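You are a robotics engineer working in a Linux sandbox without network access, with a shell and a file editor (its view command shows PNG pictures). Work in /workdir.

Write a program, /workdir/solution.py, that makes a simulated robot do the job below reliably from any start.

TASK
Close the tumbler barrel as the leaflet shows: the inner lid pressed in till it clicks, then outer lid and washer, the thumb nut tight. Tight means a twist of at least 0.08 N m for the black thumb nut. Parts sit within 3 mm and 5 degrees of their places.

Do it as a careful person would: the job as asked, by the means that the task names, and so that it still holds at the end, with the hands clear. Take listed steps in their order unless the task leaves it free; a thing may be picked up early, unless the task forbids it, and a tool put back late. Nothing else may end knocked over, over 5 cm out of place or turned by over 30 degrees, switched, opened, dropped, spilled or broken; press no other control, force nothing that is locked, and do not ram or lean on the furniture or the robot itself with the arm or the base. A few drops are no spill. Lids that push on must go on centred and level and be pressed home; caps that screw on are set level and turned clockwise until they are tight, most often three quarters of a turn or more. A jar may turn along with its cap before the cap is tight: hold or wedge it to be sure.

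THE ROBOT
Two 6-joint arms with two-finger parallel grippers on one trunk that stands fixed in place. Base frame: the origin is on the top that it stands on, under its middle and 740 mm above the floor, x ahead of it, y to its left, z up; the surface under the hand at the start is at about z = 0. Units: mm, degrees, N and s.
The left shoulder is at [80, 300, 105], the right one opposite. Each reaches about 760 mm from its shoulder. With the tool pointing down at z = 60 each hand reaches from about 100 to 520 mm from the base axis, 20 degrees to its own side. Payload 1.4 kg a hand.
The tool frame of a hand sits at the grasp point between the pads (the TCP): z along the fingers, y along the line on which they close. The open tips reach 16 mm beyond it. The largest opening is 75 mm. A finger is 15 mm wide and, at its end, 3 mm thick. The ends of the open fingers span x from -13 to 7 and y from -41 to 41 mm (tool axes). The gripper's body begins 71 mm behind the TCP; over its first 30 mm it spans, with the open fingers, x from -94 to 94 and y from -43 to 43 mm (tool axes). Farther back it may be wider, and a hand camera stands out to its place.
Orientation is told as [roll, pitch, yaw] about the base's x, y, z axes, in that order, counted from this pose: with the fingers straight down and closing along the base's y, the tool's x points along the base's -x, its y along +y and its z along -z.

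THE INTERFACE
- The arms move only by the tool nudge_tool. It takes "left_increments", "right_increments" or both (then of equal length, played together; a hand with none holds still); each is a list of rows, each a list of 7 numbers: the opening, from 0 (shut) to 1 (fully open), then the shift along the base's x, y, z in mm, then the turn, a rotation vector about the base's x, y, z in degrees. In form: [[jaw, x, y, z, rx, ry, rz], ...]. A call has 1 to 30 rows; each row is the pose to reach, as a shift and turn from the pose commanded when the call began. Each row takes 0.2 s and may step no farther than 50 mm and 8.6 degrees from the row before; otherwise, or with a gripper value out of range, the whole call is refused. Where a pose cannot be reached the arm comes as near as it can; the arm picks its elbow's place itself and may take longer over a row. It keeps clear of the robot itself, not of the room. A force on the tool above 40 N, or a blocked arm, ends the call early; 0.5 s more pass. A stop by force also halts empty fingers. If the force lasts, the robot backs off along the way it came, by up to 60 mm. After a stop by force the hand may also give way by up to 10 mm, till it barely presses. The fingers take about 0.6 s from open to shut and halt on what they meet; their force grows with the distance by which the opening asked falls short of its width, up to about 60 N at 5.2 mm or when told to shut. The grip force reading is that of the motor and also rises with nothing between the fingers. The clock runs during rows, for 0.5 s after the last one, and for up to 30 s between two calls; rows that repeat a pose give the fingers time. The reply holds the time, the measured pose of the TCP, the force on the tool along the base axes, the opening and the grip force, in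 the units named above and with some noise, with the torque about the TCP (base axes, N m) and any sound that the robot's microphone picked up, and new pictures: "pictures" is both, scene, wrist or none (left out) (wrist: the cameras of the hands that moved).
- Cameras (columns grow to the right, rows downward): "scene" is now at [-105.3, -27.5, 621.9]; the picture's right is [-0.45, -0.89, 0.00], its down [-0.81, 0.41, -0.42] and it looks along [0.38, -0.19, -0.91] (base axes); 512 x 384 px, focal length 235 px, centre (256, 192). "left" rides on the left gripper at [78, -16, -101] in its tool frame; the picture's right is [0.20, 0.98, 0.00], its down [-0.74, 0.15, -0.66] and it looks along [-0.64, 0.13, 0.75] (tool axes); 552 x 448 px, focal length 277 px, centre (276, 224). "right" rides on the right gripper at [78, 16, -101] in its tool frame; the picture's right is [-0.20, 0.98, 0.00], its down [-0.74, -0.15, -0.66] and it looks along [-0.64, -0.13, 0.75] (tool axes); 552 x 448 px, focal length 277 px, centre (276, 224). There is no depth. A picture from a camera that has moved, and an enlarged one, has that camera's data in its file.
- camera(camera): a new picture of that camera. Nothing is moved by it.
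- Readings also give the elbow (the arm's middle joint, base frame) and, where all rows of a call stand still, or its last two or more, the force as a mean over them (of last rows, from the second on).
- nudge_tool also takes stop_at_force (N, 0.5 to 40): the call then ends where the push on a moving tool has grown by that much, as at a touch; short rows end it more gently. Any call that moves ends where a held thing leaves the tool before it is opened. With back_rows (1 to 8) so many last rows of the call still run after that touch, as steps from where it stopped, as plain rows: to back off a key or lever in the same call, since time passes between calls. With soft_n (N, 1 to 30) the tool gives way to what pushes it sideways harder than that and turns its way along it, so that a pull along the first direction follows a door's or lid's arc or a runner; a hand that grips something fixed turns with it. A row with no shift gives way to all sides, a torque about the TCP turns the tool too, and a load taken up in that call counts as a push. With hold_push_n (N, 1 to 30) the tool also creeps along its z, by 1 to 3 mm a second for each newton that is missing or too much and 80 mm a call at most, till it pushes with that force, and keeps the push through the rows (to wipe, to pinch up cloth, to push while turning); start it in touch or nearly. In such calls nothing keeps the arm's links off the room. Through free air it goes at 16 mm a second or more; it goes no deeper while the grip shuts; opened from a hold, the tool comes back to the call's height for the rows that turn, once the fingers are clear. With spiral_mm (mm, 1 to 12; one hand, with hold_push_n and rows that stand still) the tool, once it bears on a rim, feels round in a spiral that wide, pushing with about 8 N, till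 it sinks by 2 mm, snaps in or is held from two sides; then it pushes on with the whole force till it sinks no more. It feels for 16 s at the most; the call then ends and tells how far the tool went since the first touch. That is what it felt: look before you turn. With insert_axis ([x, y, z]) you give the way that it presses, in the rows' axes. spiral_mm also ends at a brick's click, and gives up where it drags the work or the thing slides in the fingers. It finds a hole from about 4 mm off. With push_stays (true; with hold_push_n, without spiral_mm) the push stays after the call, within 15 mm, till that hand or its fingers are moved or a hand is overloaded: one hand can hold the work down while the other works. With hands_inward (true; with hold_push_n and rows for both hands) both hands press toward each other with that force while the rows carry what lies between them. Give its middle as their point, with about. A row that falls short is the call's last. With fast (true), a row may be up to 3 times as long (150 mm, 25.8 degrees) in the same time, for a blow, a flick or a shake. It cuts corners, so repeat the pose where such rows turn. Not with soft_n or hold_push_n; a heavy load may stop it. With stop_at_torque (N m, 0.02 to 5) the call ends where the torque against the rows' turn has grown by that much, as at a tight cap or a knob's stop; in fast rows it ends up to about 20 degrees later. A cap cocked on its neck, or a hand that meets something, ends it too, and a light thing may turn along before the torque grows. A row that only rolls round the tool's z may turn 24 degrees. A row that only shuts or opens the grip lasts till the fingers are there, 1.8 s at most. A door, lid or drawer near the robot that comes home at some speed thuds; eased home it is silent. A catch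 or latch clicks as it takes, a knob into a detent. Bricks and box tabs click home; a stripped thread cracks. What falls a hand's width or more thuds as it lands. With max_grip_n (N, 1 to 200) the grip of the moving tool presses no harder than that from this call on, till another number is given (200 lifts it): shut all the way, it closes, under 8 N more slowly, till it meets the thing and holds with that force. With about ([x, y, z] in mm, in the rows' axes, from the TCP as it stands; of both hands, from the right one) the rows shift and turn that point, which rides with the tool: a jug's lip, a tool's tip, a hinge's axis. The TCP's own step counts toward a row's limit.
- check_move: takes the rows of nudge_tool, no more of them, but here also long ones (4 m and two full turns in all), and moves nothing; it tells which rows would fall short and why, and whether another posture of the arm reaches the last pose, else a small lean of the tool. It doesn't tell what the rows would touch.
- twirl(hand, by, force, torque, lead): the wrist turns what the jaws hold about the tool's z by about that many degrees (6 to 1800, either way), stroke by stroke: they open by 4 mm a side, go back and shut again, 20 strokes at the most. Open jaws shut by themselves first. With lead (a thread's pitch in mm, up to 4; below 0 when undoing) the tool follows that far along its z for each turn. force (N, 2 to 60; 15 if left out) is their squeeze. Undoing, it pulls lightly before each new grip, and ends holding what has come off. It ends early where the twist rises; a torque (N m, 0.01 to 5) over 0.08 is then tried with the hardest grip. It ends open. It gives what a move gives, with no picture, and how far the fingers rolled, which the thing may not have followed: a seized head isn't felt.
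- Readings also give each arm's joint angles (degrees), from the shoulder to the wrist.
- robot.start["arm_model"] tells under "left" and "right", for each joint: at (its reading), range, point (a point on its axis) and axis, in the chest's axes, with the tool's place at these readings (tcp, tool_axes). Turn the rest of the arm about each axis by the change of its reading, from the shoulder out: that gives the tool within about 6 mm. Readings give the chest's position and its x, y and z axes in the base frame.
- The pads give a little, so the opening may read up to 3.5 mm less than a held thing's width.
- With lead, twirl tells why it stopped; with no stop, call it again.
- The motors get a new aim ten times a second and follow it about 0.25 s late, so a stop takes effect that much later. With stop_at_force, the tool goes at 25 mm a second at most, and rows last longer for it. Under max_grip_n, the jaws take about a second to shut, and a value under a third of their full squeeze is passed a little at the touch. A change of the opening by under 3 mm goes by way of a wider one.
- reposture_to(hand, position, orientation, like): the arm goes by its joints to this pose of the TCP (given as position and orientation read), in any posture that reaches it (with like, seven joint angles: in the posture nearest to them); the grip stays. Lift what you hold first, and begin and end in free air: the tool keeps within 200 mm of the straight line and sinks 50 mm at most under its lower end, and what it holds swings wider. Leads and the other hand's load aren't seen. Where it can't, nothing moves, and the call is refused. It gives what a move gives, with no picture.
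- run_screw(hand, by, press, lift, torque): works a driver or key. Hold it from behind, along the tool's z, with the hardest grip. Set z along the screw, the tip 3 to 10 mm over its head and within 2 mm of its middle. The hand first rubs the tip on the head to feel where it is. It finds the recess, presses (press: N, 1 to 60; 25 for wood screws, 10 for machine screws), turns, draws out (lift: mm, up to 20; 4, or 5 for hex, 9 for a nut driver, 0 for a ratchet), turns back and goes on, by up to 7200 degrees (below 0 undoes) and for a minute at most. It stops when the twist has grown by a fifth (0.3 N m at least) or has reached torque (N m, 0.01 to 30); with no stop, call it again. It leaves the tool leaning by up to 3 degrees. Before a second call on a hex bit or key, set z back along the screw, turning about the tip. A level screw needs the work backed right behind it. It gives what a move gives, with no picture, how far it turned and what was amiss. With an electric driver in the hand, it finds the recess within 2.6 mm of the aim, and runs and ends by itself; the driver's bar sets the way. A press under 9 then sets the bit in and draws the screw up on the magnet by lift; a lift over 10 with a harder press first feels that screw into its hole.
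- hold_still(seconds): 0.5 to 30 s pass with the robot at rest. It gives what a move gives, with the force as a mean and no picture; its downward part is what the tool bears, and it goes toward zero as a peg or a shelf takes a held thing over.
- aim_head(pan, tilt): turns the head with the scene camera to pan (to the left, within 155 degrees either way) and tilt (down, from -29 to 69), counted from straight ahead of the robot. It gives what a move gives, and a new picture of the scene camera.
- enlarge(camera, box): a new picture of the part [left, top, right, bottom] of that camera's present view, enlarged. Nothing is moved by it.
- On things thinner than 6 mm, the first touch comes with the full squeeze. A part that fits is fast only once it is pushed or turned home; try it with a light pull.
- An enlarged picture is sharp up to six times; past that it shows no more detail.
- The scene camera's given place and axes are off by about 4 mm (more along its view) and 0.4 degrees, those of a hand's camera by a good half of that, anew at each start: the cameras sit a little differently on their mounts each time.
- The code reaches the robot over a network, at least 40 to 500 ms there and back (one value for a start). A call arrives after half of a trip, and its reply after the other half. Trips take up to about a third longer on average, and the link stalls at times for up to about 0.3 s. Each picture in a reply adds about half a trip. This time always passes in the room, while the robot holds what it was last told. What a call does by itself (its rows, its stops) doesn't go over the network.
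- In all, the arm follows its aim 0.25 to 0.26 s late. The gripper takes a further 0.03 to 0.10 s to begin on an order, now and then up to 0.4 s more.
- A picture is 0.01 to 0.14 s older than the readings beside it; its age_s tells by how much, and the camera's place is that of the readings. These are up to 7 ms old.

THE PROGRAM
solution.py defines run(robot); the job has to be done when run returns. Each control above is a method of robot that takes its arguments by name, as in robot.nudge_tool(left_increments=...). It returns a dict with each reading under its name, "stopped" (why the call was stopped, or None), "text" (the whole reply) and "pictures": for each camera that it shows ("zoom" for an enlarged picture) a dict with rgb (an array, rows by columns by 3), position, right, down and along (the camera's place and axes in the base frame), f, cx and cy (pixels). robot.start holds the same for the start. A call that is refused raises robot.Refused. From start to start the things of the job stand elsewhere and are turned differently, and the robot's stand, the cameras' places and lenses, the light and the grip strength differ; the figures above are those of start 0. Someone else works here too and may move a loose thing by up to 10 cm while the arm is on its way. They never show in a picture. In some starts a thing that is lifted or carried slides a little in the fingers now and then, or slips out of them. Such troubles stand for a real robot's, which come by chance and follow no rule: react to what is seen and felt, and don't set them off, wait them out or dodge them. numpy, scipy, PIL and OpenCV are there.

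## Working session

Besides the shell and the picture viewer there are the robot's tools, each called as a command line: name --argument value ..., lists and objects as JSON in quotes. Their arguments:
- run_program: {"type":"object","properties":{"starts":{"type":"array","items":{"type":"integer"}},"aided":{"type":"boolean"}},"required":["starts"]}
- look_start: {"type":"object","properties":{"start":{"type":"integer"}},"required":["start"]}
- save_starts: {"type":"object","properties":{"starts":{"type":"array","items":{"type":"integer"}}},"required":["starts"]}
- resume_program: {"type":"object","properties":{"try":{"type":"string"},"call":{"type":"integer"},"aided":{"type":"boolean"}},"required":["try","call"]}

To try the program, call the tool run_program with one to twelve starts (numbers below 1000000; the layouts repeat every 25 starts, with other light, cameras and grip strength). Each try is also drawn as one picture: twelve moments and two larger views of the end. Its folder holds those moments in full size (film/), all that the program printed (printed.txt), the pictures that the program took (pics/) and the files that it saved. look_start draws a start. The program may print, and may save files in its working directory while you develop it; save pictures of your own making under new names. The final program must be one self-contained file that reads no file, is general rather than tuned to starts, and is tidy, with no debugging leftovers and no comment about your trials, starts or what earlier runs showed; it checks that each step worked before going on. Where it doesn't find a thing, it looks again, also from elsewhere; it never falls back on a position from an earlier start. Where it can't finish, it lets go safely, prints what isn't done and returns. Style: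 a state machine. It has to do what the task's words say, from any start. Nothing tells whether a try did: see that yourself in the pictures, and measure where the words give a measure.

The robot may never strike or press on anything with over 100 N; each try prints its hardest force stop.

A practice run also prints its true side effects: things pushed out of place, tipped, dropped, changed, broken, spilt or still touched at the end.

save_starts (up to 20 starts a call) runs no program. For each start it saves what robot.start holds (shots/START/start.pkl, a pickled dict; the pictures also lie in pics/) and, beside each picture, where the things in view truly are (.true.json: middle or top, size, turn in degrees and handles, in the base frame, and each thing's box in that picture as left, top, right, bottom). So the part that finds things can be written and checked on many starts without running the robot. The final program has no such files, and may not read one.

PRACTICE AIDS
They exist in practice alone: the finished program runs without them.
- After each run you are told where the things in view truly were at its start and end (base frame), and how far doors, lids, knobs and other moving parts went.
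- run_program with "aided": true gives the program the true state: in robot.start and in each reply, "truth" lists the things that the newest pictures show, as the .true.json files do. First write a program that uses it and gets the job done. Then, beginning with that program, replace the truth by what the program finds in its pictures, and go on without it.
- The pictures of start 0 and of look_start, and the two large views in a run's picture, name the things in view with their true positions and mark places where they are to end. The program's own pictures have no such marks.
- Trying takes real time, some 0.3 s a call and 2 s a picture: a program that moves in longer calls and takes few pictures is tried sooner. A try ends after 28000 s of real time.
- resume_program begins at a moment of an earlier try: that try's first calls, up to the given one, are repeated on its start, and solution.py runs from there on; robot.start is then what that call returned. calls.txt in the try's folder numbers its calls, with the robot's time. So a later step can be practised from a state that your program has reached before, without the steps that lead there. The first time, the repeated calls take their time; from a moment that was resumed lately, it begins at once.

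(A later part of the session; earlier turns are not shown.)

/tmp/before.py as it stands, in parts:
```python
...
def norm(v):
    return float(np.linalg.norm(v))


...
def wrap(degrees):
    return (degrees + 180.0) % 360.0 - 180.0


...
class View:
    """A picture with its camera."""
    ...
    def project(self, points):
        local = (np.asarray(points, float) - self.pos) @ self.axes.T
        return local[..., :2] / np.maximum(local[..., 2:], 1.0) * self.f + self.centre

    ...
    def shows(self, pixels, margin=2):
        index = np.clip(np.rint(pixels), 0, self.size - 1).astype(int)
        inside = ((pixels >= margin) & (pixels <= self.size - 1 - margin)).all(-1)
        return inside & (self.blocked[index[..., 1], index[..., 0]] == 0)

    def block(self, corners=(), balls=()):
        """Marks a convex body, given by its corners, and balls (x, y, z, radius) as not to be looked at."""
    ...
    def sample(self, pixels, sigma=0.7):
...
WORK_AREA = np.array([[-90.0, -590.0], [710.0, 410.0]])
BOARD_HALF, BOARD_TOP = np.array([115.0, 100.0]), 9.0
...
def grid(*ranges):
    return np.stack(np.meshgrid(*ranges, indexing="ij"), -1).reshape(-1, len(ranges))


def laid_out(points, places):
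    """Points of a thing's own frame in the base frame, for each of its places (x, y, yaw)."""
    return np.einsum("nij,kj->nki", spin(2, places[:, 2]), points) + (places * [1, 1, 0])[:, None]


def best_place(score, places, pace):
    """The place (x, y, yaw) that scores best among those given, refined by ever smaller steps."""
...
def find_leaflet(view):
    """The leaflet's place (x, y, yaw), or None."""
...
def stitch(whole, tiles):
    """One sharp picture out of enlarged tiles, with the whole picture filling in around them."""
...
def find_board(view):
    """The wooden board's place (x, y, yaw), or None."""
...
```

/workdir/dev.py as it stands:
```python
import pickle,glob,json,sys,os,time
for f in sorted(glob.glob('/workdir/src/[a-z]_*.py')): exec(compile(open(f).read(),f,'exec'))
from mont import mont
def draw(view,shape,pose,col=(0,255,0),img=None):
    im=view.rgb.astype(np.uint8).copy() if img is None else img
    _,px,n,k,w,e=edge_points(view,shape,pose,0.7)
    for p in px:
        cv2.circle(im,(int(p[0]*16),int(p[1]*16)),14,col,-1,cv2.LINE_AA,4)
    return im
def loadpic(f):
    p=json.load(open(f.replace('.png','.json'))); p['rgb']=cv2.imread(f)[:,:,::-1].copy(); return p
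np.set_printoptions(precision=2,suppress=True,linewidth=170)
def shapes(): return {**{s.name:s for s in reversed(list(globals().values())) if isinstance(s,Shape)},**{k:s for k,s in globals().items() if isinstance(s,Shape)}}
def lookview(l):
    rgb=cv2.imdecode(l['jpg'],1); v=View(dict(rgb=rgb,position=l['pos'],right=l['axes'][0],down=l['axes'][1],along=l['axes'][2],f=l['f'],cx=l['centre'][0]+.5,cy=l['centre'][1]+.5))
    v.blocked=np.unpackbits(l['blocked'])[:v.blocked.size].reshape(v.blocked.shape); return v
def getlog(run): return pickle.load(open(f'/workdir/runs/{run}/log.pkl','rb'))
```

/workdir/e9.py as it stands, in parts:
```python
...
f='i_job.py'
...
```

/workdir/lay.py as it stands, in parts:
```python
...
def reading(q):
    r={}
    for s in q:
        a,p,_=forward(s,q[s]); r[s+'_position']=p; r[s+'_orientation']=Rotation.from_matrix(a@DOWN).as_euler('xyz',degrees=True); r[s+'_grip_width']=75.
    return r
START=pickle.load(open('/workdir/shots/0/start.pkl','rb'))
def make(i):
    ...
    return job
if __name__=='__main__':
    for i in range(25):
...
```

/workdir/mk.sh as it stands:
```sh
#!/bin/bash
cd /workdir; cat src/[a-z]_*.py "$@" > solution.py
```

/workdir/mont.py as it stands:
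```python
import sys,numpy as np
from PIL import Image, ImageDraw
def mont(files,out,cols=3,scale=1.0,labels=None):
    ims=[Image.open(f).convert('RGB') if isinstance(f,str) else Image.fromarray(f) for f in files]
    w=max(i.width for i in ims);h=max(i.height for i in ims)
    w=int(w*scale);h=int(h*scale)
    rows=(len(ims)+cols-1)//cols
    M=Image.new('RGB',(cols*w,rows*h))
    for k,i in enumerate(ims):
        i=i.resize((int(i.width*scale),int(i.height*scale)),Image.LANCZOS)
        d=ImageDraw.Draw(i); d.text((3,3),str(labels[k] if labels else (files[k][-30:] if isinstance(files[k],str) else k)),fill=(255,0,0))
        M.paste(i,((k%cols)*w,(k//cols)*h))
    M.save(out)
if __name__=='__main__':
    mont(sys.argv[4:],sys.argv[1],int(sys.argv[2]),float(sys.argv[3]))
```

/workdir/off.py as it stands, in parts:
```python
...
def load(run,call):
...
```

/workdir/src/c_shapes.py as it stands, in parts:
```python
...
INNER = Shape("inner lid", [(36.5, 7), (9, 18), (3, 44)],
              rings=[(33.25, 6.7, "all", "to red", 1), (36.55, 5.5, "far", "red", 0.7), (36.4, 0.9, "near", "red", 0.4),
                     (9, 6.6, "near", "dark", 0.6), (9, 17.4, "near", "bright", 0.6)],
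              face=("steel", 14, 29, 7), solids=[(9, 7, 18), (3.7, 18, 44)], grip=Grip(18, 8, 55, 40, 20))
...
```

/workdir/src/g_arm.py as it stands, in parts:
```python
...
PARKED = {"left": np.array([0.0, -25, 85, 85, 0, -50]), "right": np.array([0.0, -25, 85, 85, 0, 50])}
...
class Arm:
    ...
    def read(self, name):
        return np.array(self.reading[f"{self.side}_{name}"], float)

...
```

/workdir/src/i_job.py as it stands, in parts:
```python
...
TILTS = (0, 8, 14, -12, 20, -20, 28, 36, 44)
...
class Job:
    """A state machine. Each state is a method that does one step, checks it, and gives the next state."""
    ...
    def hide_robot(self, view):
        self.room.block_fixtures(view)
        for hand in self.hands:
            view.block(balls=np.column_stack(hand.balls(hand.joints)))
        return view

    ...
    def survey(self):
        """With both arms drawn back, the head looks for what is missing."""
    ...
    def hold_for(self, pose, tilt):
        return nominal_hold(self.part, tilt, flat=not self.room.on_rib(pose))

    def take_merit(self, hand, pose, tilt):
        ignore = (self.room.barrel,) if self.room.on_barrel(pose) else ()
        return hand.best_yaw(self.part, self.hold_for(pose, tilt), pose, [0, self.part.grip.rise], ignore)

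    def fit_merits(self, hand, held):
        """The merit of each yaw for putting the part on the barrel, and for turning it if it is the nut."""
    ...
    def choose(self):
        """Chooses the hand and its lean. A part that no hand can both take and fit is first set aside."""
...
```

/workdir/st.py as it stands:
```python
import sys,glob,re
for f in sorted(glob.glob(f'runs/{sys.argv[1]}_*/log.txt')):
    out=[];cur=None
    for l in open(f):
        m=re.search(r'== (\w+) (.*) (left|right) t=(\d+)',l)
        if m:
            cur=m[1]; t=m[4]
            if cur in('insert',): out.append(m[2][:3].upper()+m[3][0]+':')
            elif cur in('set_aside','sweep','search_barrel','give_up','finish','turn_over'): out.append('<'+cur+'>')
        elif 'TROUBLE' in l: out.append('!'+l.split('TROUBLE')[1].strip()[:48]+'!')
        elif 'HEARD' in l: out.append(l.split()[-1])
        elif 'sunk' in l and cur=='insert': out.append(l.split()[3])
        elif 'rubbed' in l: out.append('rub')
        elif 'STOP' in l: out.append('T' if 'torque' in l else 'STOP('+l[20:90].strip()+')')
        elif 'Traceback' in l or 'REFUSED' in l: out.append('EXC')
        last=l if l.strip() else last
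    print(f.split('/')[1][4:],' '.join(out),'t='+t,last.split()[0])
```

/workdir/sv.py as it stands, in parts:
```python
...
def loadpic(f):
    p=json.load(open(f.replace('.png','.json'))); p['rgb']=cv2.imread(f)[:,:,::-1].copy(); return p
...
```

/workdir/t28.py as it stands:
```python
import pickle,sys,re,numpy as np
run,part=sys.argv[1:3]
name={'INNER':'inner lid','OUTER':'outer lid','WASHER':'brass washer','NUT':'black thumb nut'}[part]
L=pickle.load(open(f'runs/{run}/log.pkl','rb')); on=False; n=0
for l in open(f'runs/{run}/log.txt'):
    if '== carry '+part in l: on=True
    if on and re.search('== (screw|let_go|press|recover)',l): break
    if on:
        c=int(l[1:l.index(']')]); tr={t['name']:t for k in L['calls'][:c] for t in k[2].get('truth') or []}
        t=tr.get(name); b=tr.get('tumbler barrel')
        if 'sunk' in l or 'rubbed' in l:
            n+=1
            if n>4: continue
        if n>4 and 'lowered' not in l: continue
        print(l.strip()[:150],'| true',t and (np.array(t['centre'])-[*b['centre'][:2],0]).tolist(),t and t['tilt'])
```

```bash
cd /workdir && cat off.py | head -40; cat > r211.py <<'EOF'
from lay import *
import glob
P='runs/032_start211/pics/'
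pics=sorted(glob.glob(P+'*.png'))[3:]
class Rep:
    def __init__(s):
        s.start=dict(START); s.start['pictures']={c:loadpic(P+f'000_{c}.png') for c in ('left','right','scene')}; s.k=0
    def nxt(s): s.k+=1; return loadpic(pics[s.k-1])
    def aim_head(s,**k): return {'pictures':{'scene':s.nxt()}}
    def enlarge(s,**k): print('enl',k); return {'pictures':{'zoom':s.nxt()}}
job=Job(Rep())
for h in job.hands: h.reading=reading(PARKED); h.park=lambda:None
for _ in range(2):
    job.survey(); room=job.room
    print({s.name:(p.foot.round(),p.axis.round(2),round(p.support,2)) for s,p in room.parts.items()},room.board,room.leaflet)
    for h in job.hands:
        pose=room.parts[INNER]
        print(h.side,[round(job.take_merit(h,pose,t)[1],1) for t in TILTS],[round(job.fit_merits(h,job.hold_for(pose,t)).max(),1) for t in TILTS])
    try: job.choose()
    except Trouble as e: print(e); job.troubles+=1
EOF
python3 r211.py 2>&1 | tail -30
```

```text
# offline loading of job snapshots
import pickle,glob,sys,os,io,zlib,base64
import numpy as np
src=''.join(open(f).read() for f in sorted(glob.glob('/workdir/src/[a-z]_*.py')))
exec(compile(src,'lib','exec'),globals())
np.set_printoptions(precision=2,suppress=True,linewidth=200)
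class FakeRobot:
    Refused=Exception
def load(run,call):
    L=pickle.load(open(f'/workdir/runs/{run}/log.pkl','rb'))
    S=[s for s in L['snaps'] if s[0]==call][0]
    reading=[c[2] for c in L['calls'][:call] if 'left_position' in c[2]][-1]
    class Un(pickle.Unpickler):
        def persistent_load(s,k): return FakeRobot if k=='robot' else reading if k=='reading' else np.zeros(k[1],k[2]) if isinstance(k,tuple) else globals()[k]
        def find_class(s,m,n): return globals()[n] if n in globals() and m not in ('numpy','builtins') and not m.startswith('numpy') else super().find_class(m,n)
    job=Un(io.BytesIO(zlib.decompress(base64.b64decode(S[2])))).load()
    for h in job.hands: h.reading=reading; h.__dict__.setdefault('vias',np.array([PARKED[h.side]]*2))
    return job,L
def truth(L,call,name):
    o=None
    for c in L['calls'][:call]:
        for t in c[2].get('truth') or []:
            if t['name']==name: o=t
    return o
Traceback (most recent call last):
  File "/workdir/r211.py", line 11, in <module>
    job=Job(Rep())
            ~~~^^
  File "/workdir/r211.py", line 7, in __init__
    s.start=dict(START); s.start['pictures']={c:loadpic(P+f'000_{c}.png') for c in ('left','right','scene')}; s.k=0
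                                                ^^^^^^^
NameError: name 'loadpic' is not defined
```

```bash
cd /workdir && python3 - <<'EOF'
exec(open('dev.py').read())
from PIL import Image
N='181 183 184 187 188 189 207 220 233 343 471 492'.split()
ims=[np.array(Image.open(f'runs/032_start208/pics/{n}_zoom.png').convert('RGB')) for n in N]
ims=[cv2.resize(i,(512,400)) for i in ims]
mont(ims,'v/a.png',4,0.75,N)
EOF
```

```text
(no output)
```

View /workdir/v/a.png

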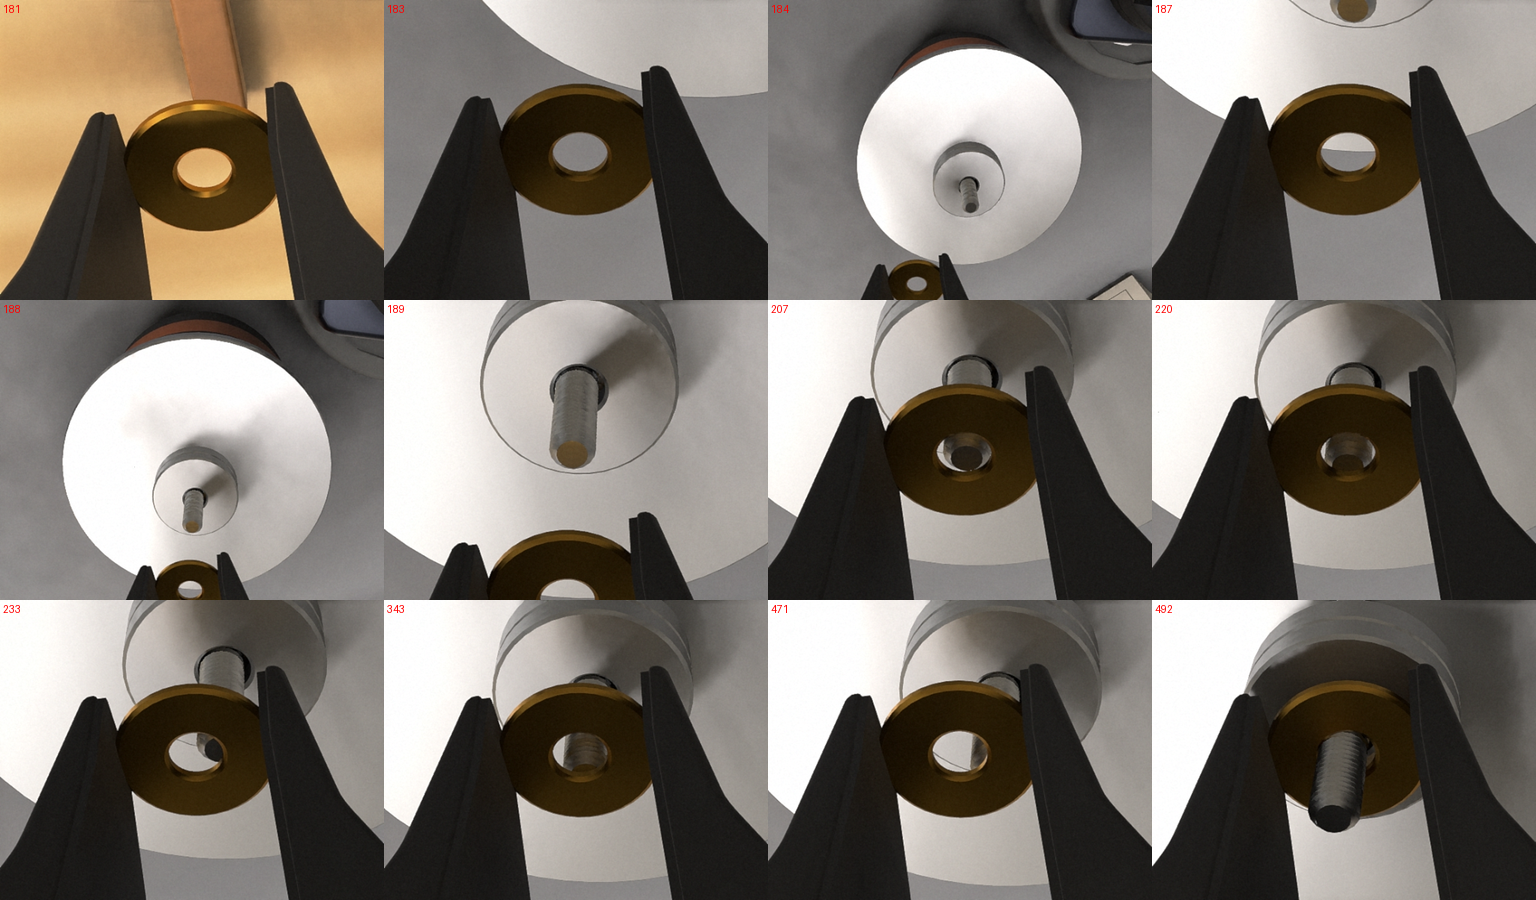

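```bash
cd /workdir && sed -i "s#^import glob#import glob\ndef loadpic(f):\n    p=json.load(open(f.replace('.png','.json'))); p['rgb']=cv2.imread(f)[:,:,::-1].copy(); return p#" r211.py && python3 r211.py 2>&1 | tail -30; ./mk.sh devtools.py
```

```text
enl {'camera': 'scene', 'box': [93, 91, 269, 223]}
enl {'camera': 'scene', 'box': [93, 223, 269, 355]}
enl {'camera': 'scene', 'box': [269, 91, 445, 223]}
enl {'camera': 'scene', 'box': [269, 223, 445, 355]}
enl {'camera': 'scene', 'box': [9, 114, 189, 249]}
enl {'camera': 'scene', 'box': [9, 249, 189, 384]}
enl {'camera': 'scene', 'box': [189, 114, 369, 249]}
enl {'camera': 'scene', 'box': [189, 249, 369, 384]}
{'barrel': (array([ 117., -100.,    0.]), array([0., 0., 1.]), 0.75), 'inner lid': (array([ 253., -181.,    0.]), array([0., 0., 1.]), 0.81), 'outer lid': (array([ 400., -270.,    0.]), array([0., 0., 1.]), 0.77), 'thumb nut': (array([ 330., -378.,    1.]), array([ 0.09, -0.05,  0.99]), 0.85), 'washer': (array([ 240., -329.,    0.]), array([0., 0., 1.]), 0.74)} [ 302.4  -297.3   150.35] [393.   21.  -41.8]
left [np.float64(-inf), np.float64(-inf), np.float64(-inf), np.float64(-inf), np.float64(-inf), np.float64(-inf), np.float64(-inf), np.float64(-inf), np.float64(-inf)] [np.float64(38.4), np.float64(46.4), np.float64(48.9), np.float64(43.8), np.float64(48.8), np.float64(43.2), np.float64(48.8), np.float64(48.8), np.float64(48.7)]
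right [np.float64(-inf), np.float64(-inf), np.float64(-inf), np.float64(-inf), np.float64(-inf), np.float64(-inf), np.float64(-inf), np.float64(-inf), np.float64(-inf)] [np.float64(48.8), np.float64(48.9), np.float64(48.9), np.float64(44.1), np.float64(48.9), np.float64(43.8), np.float64(48.2), np.float64(47.1), np.float64(45.7)]
the inner lid cannot be brought to the barrel
enl {'camera': 'scene', 'box': [93, 90, 269, 222]}
enl {'camera': 'scene', 'box': [93, 222, 269, 354]}
enl {'camera': 'scene', 'box': [269, 90, 445, 222]}
enl {'camera': 'scene', 'box': [269, 222, 445, 354]}
{'barrel': (array([ 117., -100.,    0.]), array([0., 0., 1.]), 0.75), 'outer lid': (array([ 400., -270.,    0.]), array([0., 0., 1.]), 0.77), 'thumb nut': (array([ 330., -378.,    1.]), array([ 0.09, -0.05,  0.99]), 0.85), 'washer': (array([ 240., -329.,    0.]), array([0., 0., 1.]), 0.74), 'inner lid': (array([ 248., -179.,    9.]), array([-0.01, -0.  ,  1.  ]), 0.81)} [ 302.4  -297.3   150.35] [393.   21.  -41.8]
left [np.float64(-inf), np.float64(-inf), np.float64(-inf), np.float64(-inf), np.float64(23.0), np.float64(12.5), np.float64(37.3), np.float64(47.4), np.float64(47.9)] [np.float64(38.4), np.float64(46.4), np.float64(48.9), np.float64(43.8), np.float64(48.8), np.float64(43.2), np.float64(48.8), np.float64(48.8), np.float64(48.7)]
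right [np.float64(48.9), np.float64(48.9), np.float64(48.8), np.float64(47.3), np.float64(48.8), np.float64(45.6), np.float64(48.7), np.float64(48.6), np.float64(44.8)] [np.float64(48.8), np.float64(48.9), np.float64(48.9), np.float64(44.1), np.float64(48.9), np.float64(43.8), np.float64(48.2), np.float64(47.1), np.float64(45.7)]
Traceback (most recent call last):
  File "/workdir/r211.py", line 21, in <module>
    try: job.choose()
         ~~~~~~~~~~^^
  File "lib", line 1614, in choose
  File "lib", line 1264, in get_bearings
  File "lib", line 965, in set_opening
  File "lib", line 924, in play
AttributeError: 'Rep' object has no attribute 'nudge_tool'
```

run_program --starts '[208]' --aided true

```text
start 208: the program ran to its end; ended at 768 s after 489 calls; force stops 0; side effects: none; picture: runs/033_start208/film.png
truly, at the start (base frame, mm): tumbler barrel middle [82.0, -66.0, 40.0], turned -133.0 degrees; outer lid middle [413.0, -309.0, 19.0], turned -37.0 degrees; inner lid middle [298.0, -161.0, 31.0], turned 144.0 degrees; black thumb nut middle [368.0, -385.0, 16.0], turned 152.0 degrees; lid board middle [329.0, -296.0, 9.0], turned -38.0 degrees; tumbler barrel leaflet middle [403.0, 14.0, 133.0], turned -38.0 degrees; purple display cloth middle [769.0, -435.0, 16.0], its own corners [[742.0, -444.0, 1.0], [823.0, -519.0, 1.0], [773.0, -512.0, 3.0], [800.0, -359.0, 1.0]], 31% lying open; yellow dusting cloth middle [654.0, -635.0, 21.0], its own corners [[682.0, -577.0, 1.0], [717.0, -674.0, 1.0], [644.0, -680.0, 1.0], [579.0, -561.0, 1.0]], 22% lying open
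truly, at the end (base frame, mm): tumbler barrel middle [82.0, -68.0, 40.0], turned -133.0 degrees; outer lid middle [81.0, -68.0, 84.0], turned 79.0 degrees; inner lid middle [82.0, -68.0, 90.0], turned 132.0 degrees; black thumb nut middle [82.0, -68.0, 102.0], turned -160.0 degrees; lid board middle [329.0, -295.0, 9.0], turned -38.0 degrees; tumbler barrel leaflet middle [403.0, 14.0, 133.0], turned -38.0 degrees
Trouble: the barrel is not where it was
Trouble: the right arm was stopped on its way: stopped in row 15 (right hand): the held thing left the tool; the commanded pose is now the measured one
Trouble: the outer lid is not where it was
The barrel is closed.
```

```bash
cd /workdir && python3 t28.py 033_start208 WASHER; python3 st.py 033; cat > r211b.py <<'EOF'
from lay import *
import glob
def loadpic(f):
    p=json.load(open(f.replace('.png','.json'))); p['rgb']=cv2.imread(f)[:,:,::-1].copy(); return p
_bp=best_place
import off
def bp(*a):
    r=_bp(*a); M.append(r); return r
off.best_place=bp
for run in sorted(glob.glob('runs/032_*')):
    P=run+'/pics/'; pics=sorted(glob.glob(P+'*.png'))[3:]; M=[]
    job=make(0); job.room.leaflet=find_leaflet(View(loadpic(P+'000_scene.png')))
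    for k in (0,5) if '211' in run else (0,):
        v=stitch(loadpic(pics[k]),[loadpic(f) for f in pics[k+1:k+5]]); job.hide_robot(v); find_board(v)
        if '211' in run and k==0: cv2.imwrite('v/a.png',(v.rgb*(1-0.5*v.blocked[...,None]))[:,:,::-1])
    print(run,[(m[0].round(0).tolist(),round(m[1],2)) for m in M])
EOF
python3 r211b.py
```

```text
[189] == carry WASHER right t=288 | true [174.0, -243.0, 51.0] 1
[191]  look 45 WASHER foot [-2.97 -0.2  14.52] off [ 0.26  0.08 -0.4 ] tilt 0.5 sup 0.92 seen 0.77 at [ 98.56 -45.14 145.64] | true [16.0, 20.0, 145.0] 5
[192]  look 46 WITH_OUTER foot [ 25.53 -28.16 154.48] off [-1.65  1.97 -0.08] tilt 1.1 sup 0.82 seen 1.00 at [ 81.1  -62.89   2.25] | true [16.0, 20.0, 145.0] 5
[192] MISFIT +15 marks 15 | true [16.0, 20.0, 145.0] 5
[194]  look 47 WASHER foot [-2.98 -0.21 14.55] off [-0.01 -0.01  0.02] tilt 0.1 sup 0.93 seen 0.77 at [ 92.62 -59.3  131.87] | true [10.0, 6.0, 131.0] 1
[194] == insert WASHER right t=294 | true [10.0, 6.0, 131.0] 1
[195]  look 48 WITH_OUTER foot [  9.14  -4.62 144.07] off [-0.51  1.9  -0.12] tilt 1.3 sup 0.83 seen 0.90 at [ 81.4  -62.7    2.23] | true [10.0, 6.0, 131.0] 1
[196]  look 49 STUD_TIP foot [ 8.62 -2.88 31.97] off [-0.8  -0.21 -0.01] tilt 0.0 sup 0.61 seen 1.00 at [ 82.27 -64.81 114.33] | true [10.0, 6.0, 131.0] 1
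[212] lowered, left 0.2 tcp [ 79.32 -66.2  121.2 ] roll -55 F [-0.5  1.7 -0.5] M [-0.07  0.01  0.01] w 19.0 | true [0.0, -1.0, 106.0] 1
[215] sunk, left 1.0 tcp [ 79.51 -66.13 110.98] roll -55 F [0.2 3.1 7.8] M [-0.06 -0.07 -0.03] w 19.0 | true [0.0, -1.0, 96.0] 2
[216]  look 50 WASHER foot [-3.67 -0.43 15.66] off [-0.69 -0.21  1.11] tilt 2.2 sup 0.74 seen 0.78 at [ 83.03 -65.12  95.31] | true [0.0, -1.0, 96.0] 2
start208 INNr: !the barrel is not where it was! <set_aside> INNr: snap 0.5 STOP(n row 15 (right hand): the held thing left the tool; the commanded pos) thud !the right arm was stopped on its way: stopped in! <search_barrel> !the outer lid is not where it was! OUTr: 5.6 WASr: 1.0 NUTr: 4.7 T T <finish> t=762 [487]
runs/032_start200 [([418.0, 8.0, -55.0], 0.97), ([304.0, -265.0, 141.0], 0.86)]
runs/032_start201 [([442.0, 54.0, -96.0], 0.96), ([173.0, -92.0, 95.0], 0.8)]
runs/032_start202 [([376.0, 1.0, -44.0], 0.98), ([317.0, -283.0, 137.0], 0.73)]
runs/032_start203 [([390.0, 6.0, -51.0], 0.97), ([300.0, -270.0, 123.0], 0.74)]
runs/032_start204 [([447.0, 70.0, -90.0], 0.91), ([180.0, -90.0, 99.0], 0.73)]
runs/032_start205 [([390.0, 8.0, -46.0], 0.95), ([283.0, -285.0, 142.0], 0.83)]
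runs/032_start206 [([400.0, 12.0, -41.0], 0.97), ([307.0, -308.0, 126.0], 0.74)]
runs/032_start207 [([358.0, 29.0, -44.0], 0.88), ([300.0, -289.0, 141.0], 0.77)]
runs/032_start208 [([407.0, 18.0, -39.0], 0.97), ([322.0, -294.0, 143.0], 0.55)]
runs/032_start209 [([372.0, 7.0, -47.0], 0.97), ([309.0, -293.0, 134.0], 0.81)]
runs/032_start210 [([370.0, -54.0, -42.0], 0.94), ([307.0, -371.0, 131.0], 0.76)]
runs/032_start211 [([393.0, 21.0, -42.0], 0.96), ([300.0, -297.0, 150.0], 0.39), ([302.0, -297.0, 150.0], 0.54)][ WARN:0@36.834] global loadsave.cpp:1063 imwrite_ Unsupported depth image for selected encoder is fallbacked to CV_8U.
```

View /workdir/v/a.png

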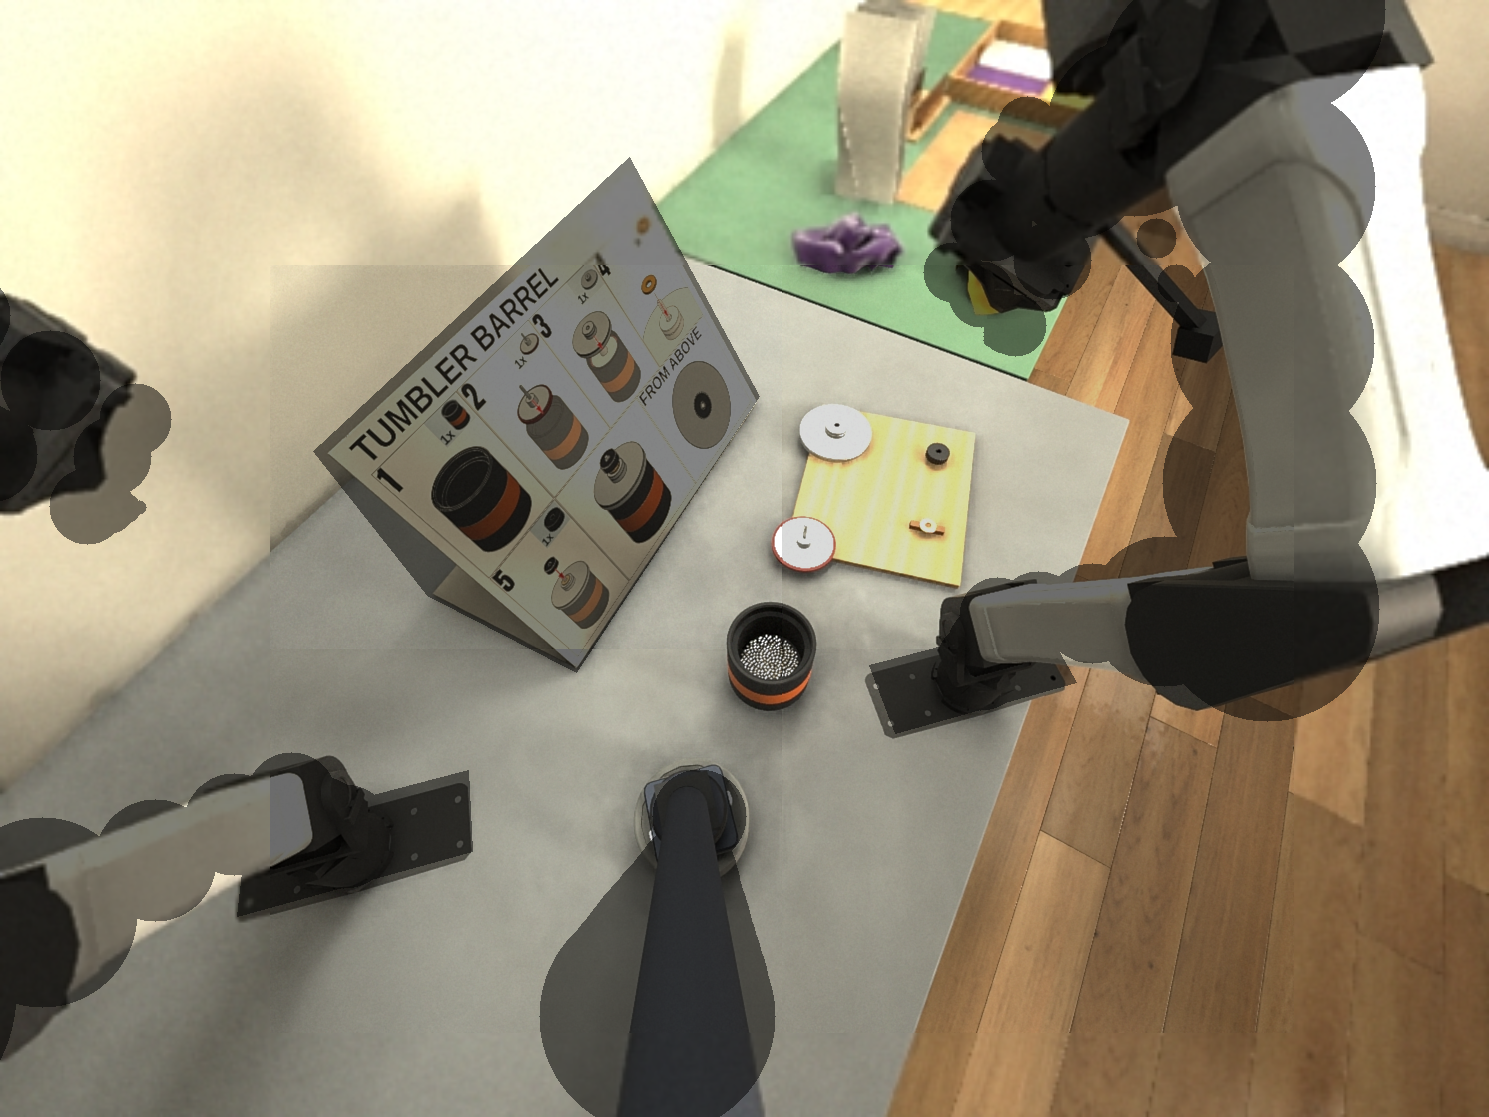

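```bash
cd /workdir && nproc && cat > t40.py <<'EOF'
from lay import *
import glob,off
from multiprocessing import Pool
def loadpic(f):
    p=json.load(open(f.replace('.png','.json'))); p['rgb']=cv2.imread(f)[:,:,::-1].copy(); return p
def fb(view,div,mode):
    along = np.linspace(-0.85, 0.85, 7)
    outward = np.repeat([[1, 0], [-1, 0], [0, 1], [0, -1]], len(along), 0)
    edge = (outward + np.abs(outward[:, ::-1]) * np.tile(along, 4)[:, None]) * BOARD_HALF
    def warmth(places, offset):
        points = np.column_stack([edge + outward * offset, np.full(len(edge), BOARD_TOP - 2)])
        pixels = view.project(laid_out(points, places))
        colour = view.sample(pixels, max(0.4 * abs(offset), 1.0))
        return np.where(view.shows(pixels), (colour[..., 0] - colour[..., 2]) / (colour.mean(-1) + 25), np.nan)
    def score(places, coarse):
        steps = [warmth(places, -offset) - warmth(places, offset) for offset in ((16,) if coarse else (2.5, 6, 12))]
        return np.nan_to_num(np.clip(np.array(steps) / div, -1, 1), nan=0.2).mean((0, 2))
    places = grid(*(np.arange(low + 60, high - 60, 16.0) for low, high in WORK_AREA.T), np.arange(0, 180, 10.0))
    return best_place(score, places, np.array([12.0, 12.0, 6.0]))
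def one(run):
    P=run+'/pics/'; pics=sorted(glob.glob(P+'*.png'))[3:]
    if len(pics)<5 or 'scene' not in pics[0]: return None
    job=make(0); job.room.leaflet=find_leaflet(View(loadpic(P+'000_scene.png')))
    b=TT[int(run.split('start')[1])%25]['lid board']
    out=run[5:]
    for div in (0.3,0.15):
        v=stitch(loadpic(pics[0]),[loadpic(f) for f in pics[1:5]]); job.hide_robot(v)
        p,m=fb(v,div,0); out+=f' | {m:.2f} off {norm(p[:2]-b["centre"][:2]):.0f} {wrap(2*(p[2]-b["yaw"]))/2:.1f}'
        v.block(laid_out(grid([-130,130],[-115,115],[5]),p[None])[0]); out+=f' false {fb(v,div,0)[1]:.2f}'
    return out
if __name__=='__main__':
    runs=sorted(sum((glob.glob(f'runs/{r}_*') for r in ('018','024','030','032')),[]))
    cv2.setNumThreads(1)
    with Pool(4) as p:
        for o in p.imap(one,runs): print(o)
EOF
time python3 t40.py
```

```text
2
018_start43 | 0.89 off 7 0.8 false 0.31 | 0.93 off 7 0.4 false 0.31
018_start46 | 0.71 off 1 0.8 false 0.35 | 0.79 off 1 1.5 false 0.36
018_start49 | 0.75 off 6 0.0 false 0.26 | 0.77 off 5 -0.1 false 0.25
018_start63 | 0.81 off 9 -0.6 false 0.28 | 0.88 off 9 -0.6 false 0.29
018_start66 | 0.93 off 6 -0.2 false 0.35 | 0.95 off 7 -0.2 false 0.36
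018_start67 | 0.93 off 5 0.1 false 0.34 | 0.95 off 7 -0.3 false 0.36
018_start69 | 0.87 off 1 -0.2 false 0.34 | 0.89 off 3 -0.5 false 0.35
018_start70 | 0.85 off 7 -0.9 false 0.36 | 0.91 off 7 -0.6 false 0.38
018_start72 | 0.79 off 2 0.0 false 0.36 | 0.89 off 1 0.1 false 0.38
018_start73 | 0.78 off 15 0.4 false 0.34 | 0.79 off 14 0.1 false 0.37
018_start76 | 0.77 off 7 -0.4 false 0.28 | 0.78 off 5 -0.2 false 0.31
018_start79 | 0.79 off 1 0.4 false 0.37 | 0.82 off 2 0.9 false 0.38
024_start63 | 0.81 off 9 -0.6 false 0.28 | 0.88 off 9 -0.6 false 0.27
024_start70 | 0.85 off 7 -0.8 false 0.36 | 0.91 off 7 -0.8 false 0.38
024_start72 | 0.79 off 2 0.1 false 0.36 | 0.89 off 1 -0.0 false 0.37
024_start73 | 0.78 off 15 0.2 false 0.34 | 0.79 off 14 0.1 false 0.37
024_start94 | 0.87 off 7 -0.2 false 0.34 | 0.89 off 6 -1.2 false 0.35
024_start95 | 0.91 off 3 -0.4 false 0.36 | 0.92 off 5 -0.1 false 0.38
024_start96 | 0.77 off 13 0.7 false 0.34 | 0.79 off 13 1.2 false 0.35
024_start97 | 0.84 off 2 0.1 false 0.35 | 0.88 off 2 0.1 false 0.35
030_start101 | 0.71 off 2 -0.4 false 0.29 | 0.80 off 1 -0.4 false 0.30
030_start104 | 0.80 off 8 1.1 false 0.35 | 0.83 off 8 1.7 false 0.37
030_start113 | 0.60 off 3 -0.6 false 0.28 | 0.79 off 2 -0.9 false 0.30
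030_start116 | 0.91 off 2 -0.2 false 0.36 | 0.94 off 3 0.4 false 0.38
030_start119 | 0.81 off 7 -0.5 false 0.34 | 0.89 off 7 -0.7 false 0.35
030_start120 | 0.91 off 6 -0.9 false 0.37 | 0.92 off 8 -0.9 false 0.39
030_start121 | 0.76 off 5 0.1 false 0.34 | 0.80 off 6 1.1 false 0.35
030_start122 | 0.70 off 6 1.2 false 0.37 | 0.82 off 9 0.2 false 0.39
030_start63 | 0.81 off 9 -0.5 false 0.28 | 0.88 off 9 -0.6 false 0.27
030_start72 | 0.79 off 3 0.0 false 0.36 | 0.89 off 1 -0.0 false 0.38
032_start200 | 0.86 off 6 0.4 false 0.22 | 0.89 off 6 0.6 false 0.25
032_start201 | 0.80 off 1 -0.4 false 0.27 | 0.80 off 2 -0.6 false 0.31
032_start202 | 0.73 off 6 0.1 false 0.27 | 0.81 off 7 0.5 false 0.27
032_start203 | 0.74 off 4 -0.4 false 0.28 | 0.85 off 6 -0.4 false 0.27
032_start204 | 0.73 off 4 0.2 false 0.37 | 0.81 off 3 0.1 false 0.38
032_start205 | 0.83 off 5 -0.5 false 0.29 | 0.88 off 6 -1.4 false 0.26
032_start206 | 0.74 off 6 -1.3 false 0.27 | 0.87 off 7 -1.1 false 0.28
032_start207 | 0.77 off 19 0.6 false 0.31 | 0.79 off 16 0.6 false 0.31
032_start208 | 0.55 off 7 0.6 false 0.23 | 0.72 off 5 0.2 false 0.29
032_start209 | 0.81 off 4 0.1 false 0.30 | 0.89 off 4 1.1 false 0.31
032_start210 | 0.76 off 3 0.1 false 0.25 | 0.86 off 5 -0.3 false 0.28
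032_start211 | 0.39 off 17 0.4 false 0.23 | 0.59 off 17 0.4 false 0.25
real	2m39.521s
user	5m10.803s
sys	0m2.864s
```

```bash
cd /workdir && sed -n '1,62p' runs/033_start208/log.txt | cut -c1-190
```

```text
[0] == survey INNER right t=0
[9] {'barrel': [78.0, -63.0, 0.0], 'inner lid': [295.0, -160.0, 9.0], 'outer lid': [411.0, -309.0, 9.0], 'thumb nut': [366.0, -386.0, 9.0], 'washer': [252.0, -308.0, 17.0]} [ 322.4  -294.3  
[9] == choose INNER right t=10
[13]  look 0 INNER foot [-18.75  -0.43  72.43] off [ 3.24 -3.   -0.04] tilt 1.8 sup 0.88 seen 1.00 at [ 298.23 -163.1     9.41]
[15]  look 1 BARREL foot [ 10.37   3.51 122.76] off [-0.64 -2.46 -4.27] tilt 1.0 sup 0.92 seen 1.00 at [ 79.11 -65.8    4.07]
[17]  look 2 OUTER foot [  6.36 -16.64  65.5 ] off [-2.61 -4.59  5.41] tilt 2.2 sup 0.86 seen 1.00 at [ 406.12 -308.74    3.16]
[17] MISFIT +16 marks 3
[17] tilt 0 aside None err [-0.12 -2.16  0.19 -0.03  0.14 -4.1  -1.76 -5.64  4.83  1.29]
[17] == choose INNER right t=55
[17] tilt 0 aside None err [-0.12 -2.16  0.19 -0.03  0.14 -4.1  -1.76 -5.64  4.83  1.29]
[17] == pick INNER right t=55
[20]  look 3 INNER foot [ 1.55  2.23 78.19] off [0.36 2.67 0.87] tilt 1.7 sup 0.94 seen 0.99 at [ 294.07 -157.71    9.04]
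[22]  look 4 INNER foot [-1.95  1.02 39.69] off [-1.24  0.69  0.27] tilt 0.2 sup 0.86 seen 0.87 at [ 295.88 -157.64    8.41]
[26] lowered, left 0.1 tcp [ 294.85 -158.78   31.08] roll -4 F [ 0.  -0.8  3.2] M [0.03 0.03 0.  ] w 38.0
[31]  look 5 INNER foot [-0.07 -0.13 22.93] off [-0.   -0.36 -0.23] tilt 0.0 sup 0.89 seen 0.80 at [ 297.43 -157.99   43.17]
[31] == carry INNER right t=74
[33]  look 6 INNER foot [-0.08 -0.14 22.93] off [-0.01 -0.01  0.  ] tilt 0.0 sup 0.80 seen 0.80 at [  87.85 -131.38  110.32]
[34]  look 7 BARREL foot [ -9.72  76.15 127.21] off [-1.23  1.46 -0.92] tilt 1.9 sup 0.94 seen 0.84 at [ 80.37 -62.38   0.91]
[36]  look 8 INNER foot [-0.05 -0.13 22.9 ] off [ 0.03  0.01 -0.03] tilt 0.0 sup 0.80 seen 0.80 at [ 81.16 -67.27 100.64]
[36] == insert INNER right t=83
[37]  look 9 BARREL foot [ -0.48   4.48 122.69] off [-1.13  1.92 -0.02] tilt 0.0 sup 0.38 seen 0.55 at [ 81.1  -63.67   0.81]
[37] TROUBLE the barrel is not where it was
[37] == recover INNER right t=83
[39]  look 10 BARREL foot [ -0.61   6.58 121.48] off [-0.03  2.23 -1.37] tilt 2.1 sup 0.93 seen 0.55 at [ 80.58 -61.61   2.  ]
[39] == set_aside INNER right t=83
[41]  look 11 INNER foot [-0.08 -0.13 22.93] off [-0.03 -0.    0.03] tilt 0.1 sup 0.89 seen 0.80 at [ 306.48 -215.83   39.24]
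[50] lowered, left 6.7 tcp [ 310.6  -214.63   30.66] roll 1 F [0.  0.2 4.2] M [ 0.01 -0.11  0.  ] w 16.6
[54] == choose INNER right t=107
[54] tilt 0 aside None err [-0.14 -1.67  0.82 -1.14  0.23 -0.91 -1.54 -3.96  2.41  0.33]
[54] == pick INNER right t=107
[57]  look 12 INNER foot [ 0.37 -2.13 78.02] off [ 0.71 -1.57  1.15] tilt 0.8 sup 0.93 seen 1.00 at [ 310.59 -216.33    7.85]
[60]  look 13 INNER foot [-1.18  0.53 36.93] off [-0.68  0.27  0.28] tilt 0.7 sup 0.90 seen 0.87 at [ 310.92 -215.96    8.25]
[64] lowered, left -0.0 tcp [ 309.88 -216.46   31.52] roll 1 F [ 0.9 -0.2  1.3] M [ 0.02  0.02 -0.06] w 37.7
[68]  look 14 INNER foot [-0.99 -0.14 23.04] off [-0.54 -0.18  0.05] tilt 0.7 sup 0.88 seen 0.80 at [ 311.3  -217.72   42.29]
[68] == carry INNER right t=122
[70]  look 15 INNER foot [-0.98 -0.13 23.07] off [0.01 0.01 0.02] tilt 0.1 sup 0.80 seen 0.80 at [ 87.94 -98.01 122.4 ]
[71]  look 16 BARREL foot [ 13.6   40.06 141.28] off [-2.19  0.44 -1.57] tilt 1.6 sup 0.94 seen 0.71 at [ 82.94 -63.     1.77]
[73]  look 17 INNER foot [-0.95 -0.12 23.04] off [ 0.04  0.01 -0.03] tilt 0.1 sup 0.80 seen 0.80 at [ 82.88 -67.81  99.71]
[73] == insert INNER right t=131
[74]  look 18 BARREL foot [ -3.01   2.41 121.62] off [-1.33  0.09 -0.  ] tilt 0.0 sup 0.43 seen 0.55 at [ 84.02 -64.79   1.12]
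[84] lowered, left 8.1 tcp [ 82.71 -64.33 104.47] roll -55 F [0.2 1.7 4.2] M [ 0.14 -0.09 -0.01] w 16.8
[87] HEARD snap
[88] sunk, left 0.5 tcp [ 82.14 -65.41  92.86] roll -55 F [1.4 0.7 8.8] M [ 0.29  0.14 -0.03] w 16.8
[88] == let_go INNER right t=148
[92] == inspect INNER right t=154
[93]  look 19 WITH_INNER foot [ -2.95   2.55 139.72] off [-1.05  1.47 -1.25] tilt 1.5 sup 0.93 seen 0.96 at [ 83.33 -63.56   2.36]
[94]  look 20 INNER foot [-2.01  0.85 71.74] off [-0.41  0.29 -0.23] tilt 1.3 sup 0.77 seen 0.97 at [ 83.69 -65.34  70.34]
[94] SITS inner lid True [0.09 0.28 0.02] tilt 1.3 sup 0.77
[94] == choose OUTER right t=154
[94] tilt 0 aside None err [-0.24 -1.78  1.27 -1.08  0.06 -0.57 -1.55 -4.86  3.64  1.01]
[94] == pick OUTER right t=154
[97]  look 21 OUTER foot [-1.05  4.11 63.66] off [ 1.95  1.33 -2.28] tilt 0.9 sup 0.83 seen 0.97 at [ 409.26 -307.09   10.37]
[99]  look 22 OUTER foot [ 1.87  1.02 38.91] off [-0.63  1.35  0.26] tilt 0.6 sup 0.83 seen 0.91 at [ 410.17 -305.74    8.84]
[102] lowered, left 0.3 tcp [ 410.28 -305.55   32.95] roll 2 F [ 1.7 -0.6  1. ] M [ 0.    0.09 -0.03] w 47.8
[106]  look 23 OUTER foot [ 0.54 -0.17 24.11] off [-0.26  0.51  0.03] tilt 0.5 sup 0.73 seen 0.84 at [ 410.15 -306.24   41.84]
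[106] == carry OUTER right t=170
[107] STOP stopped in row 15 (right hand): the held thing left the tool; the commanded pose is now the measured one
[107] HEARD thud
[107] TROUBLE the right arm was stopped on its way: stopped in row 15 (right hand): the held thing left the tool; the commanded pose is now the measured one
[107] == recover OUTER right t=174
[109] == search_barrel OUTER right t=177
[112]  look 24 WITH_INNER foot [ 12.21  16.8  138.89] off [-3.46 -2.66  1.84] tilt 1.4 sup 0.89 seen 0.99 at [ 79.97 -62.51   1.56]
```

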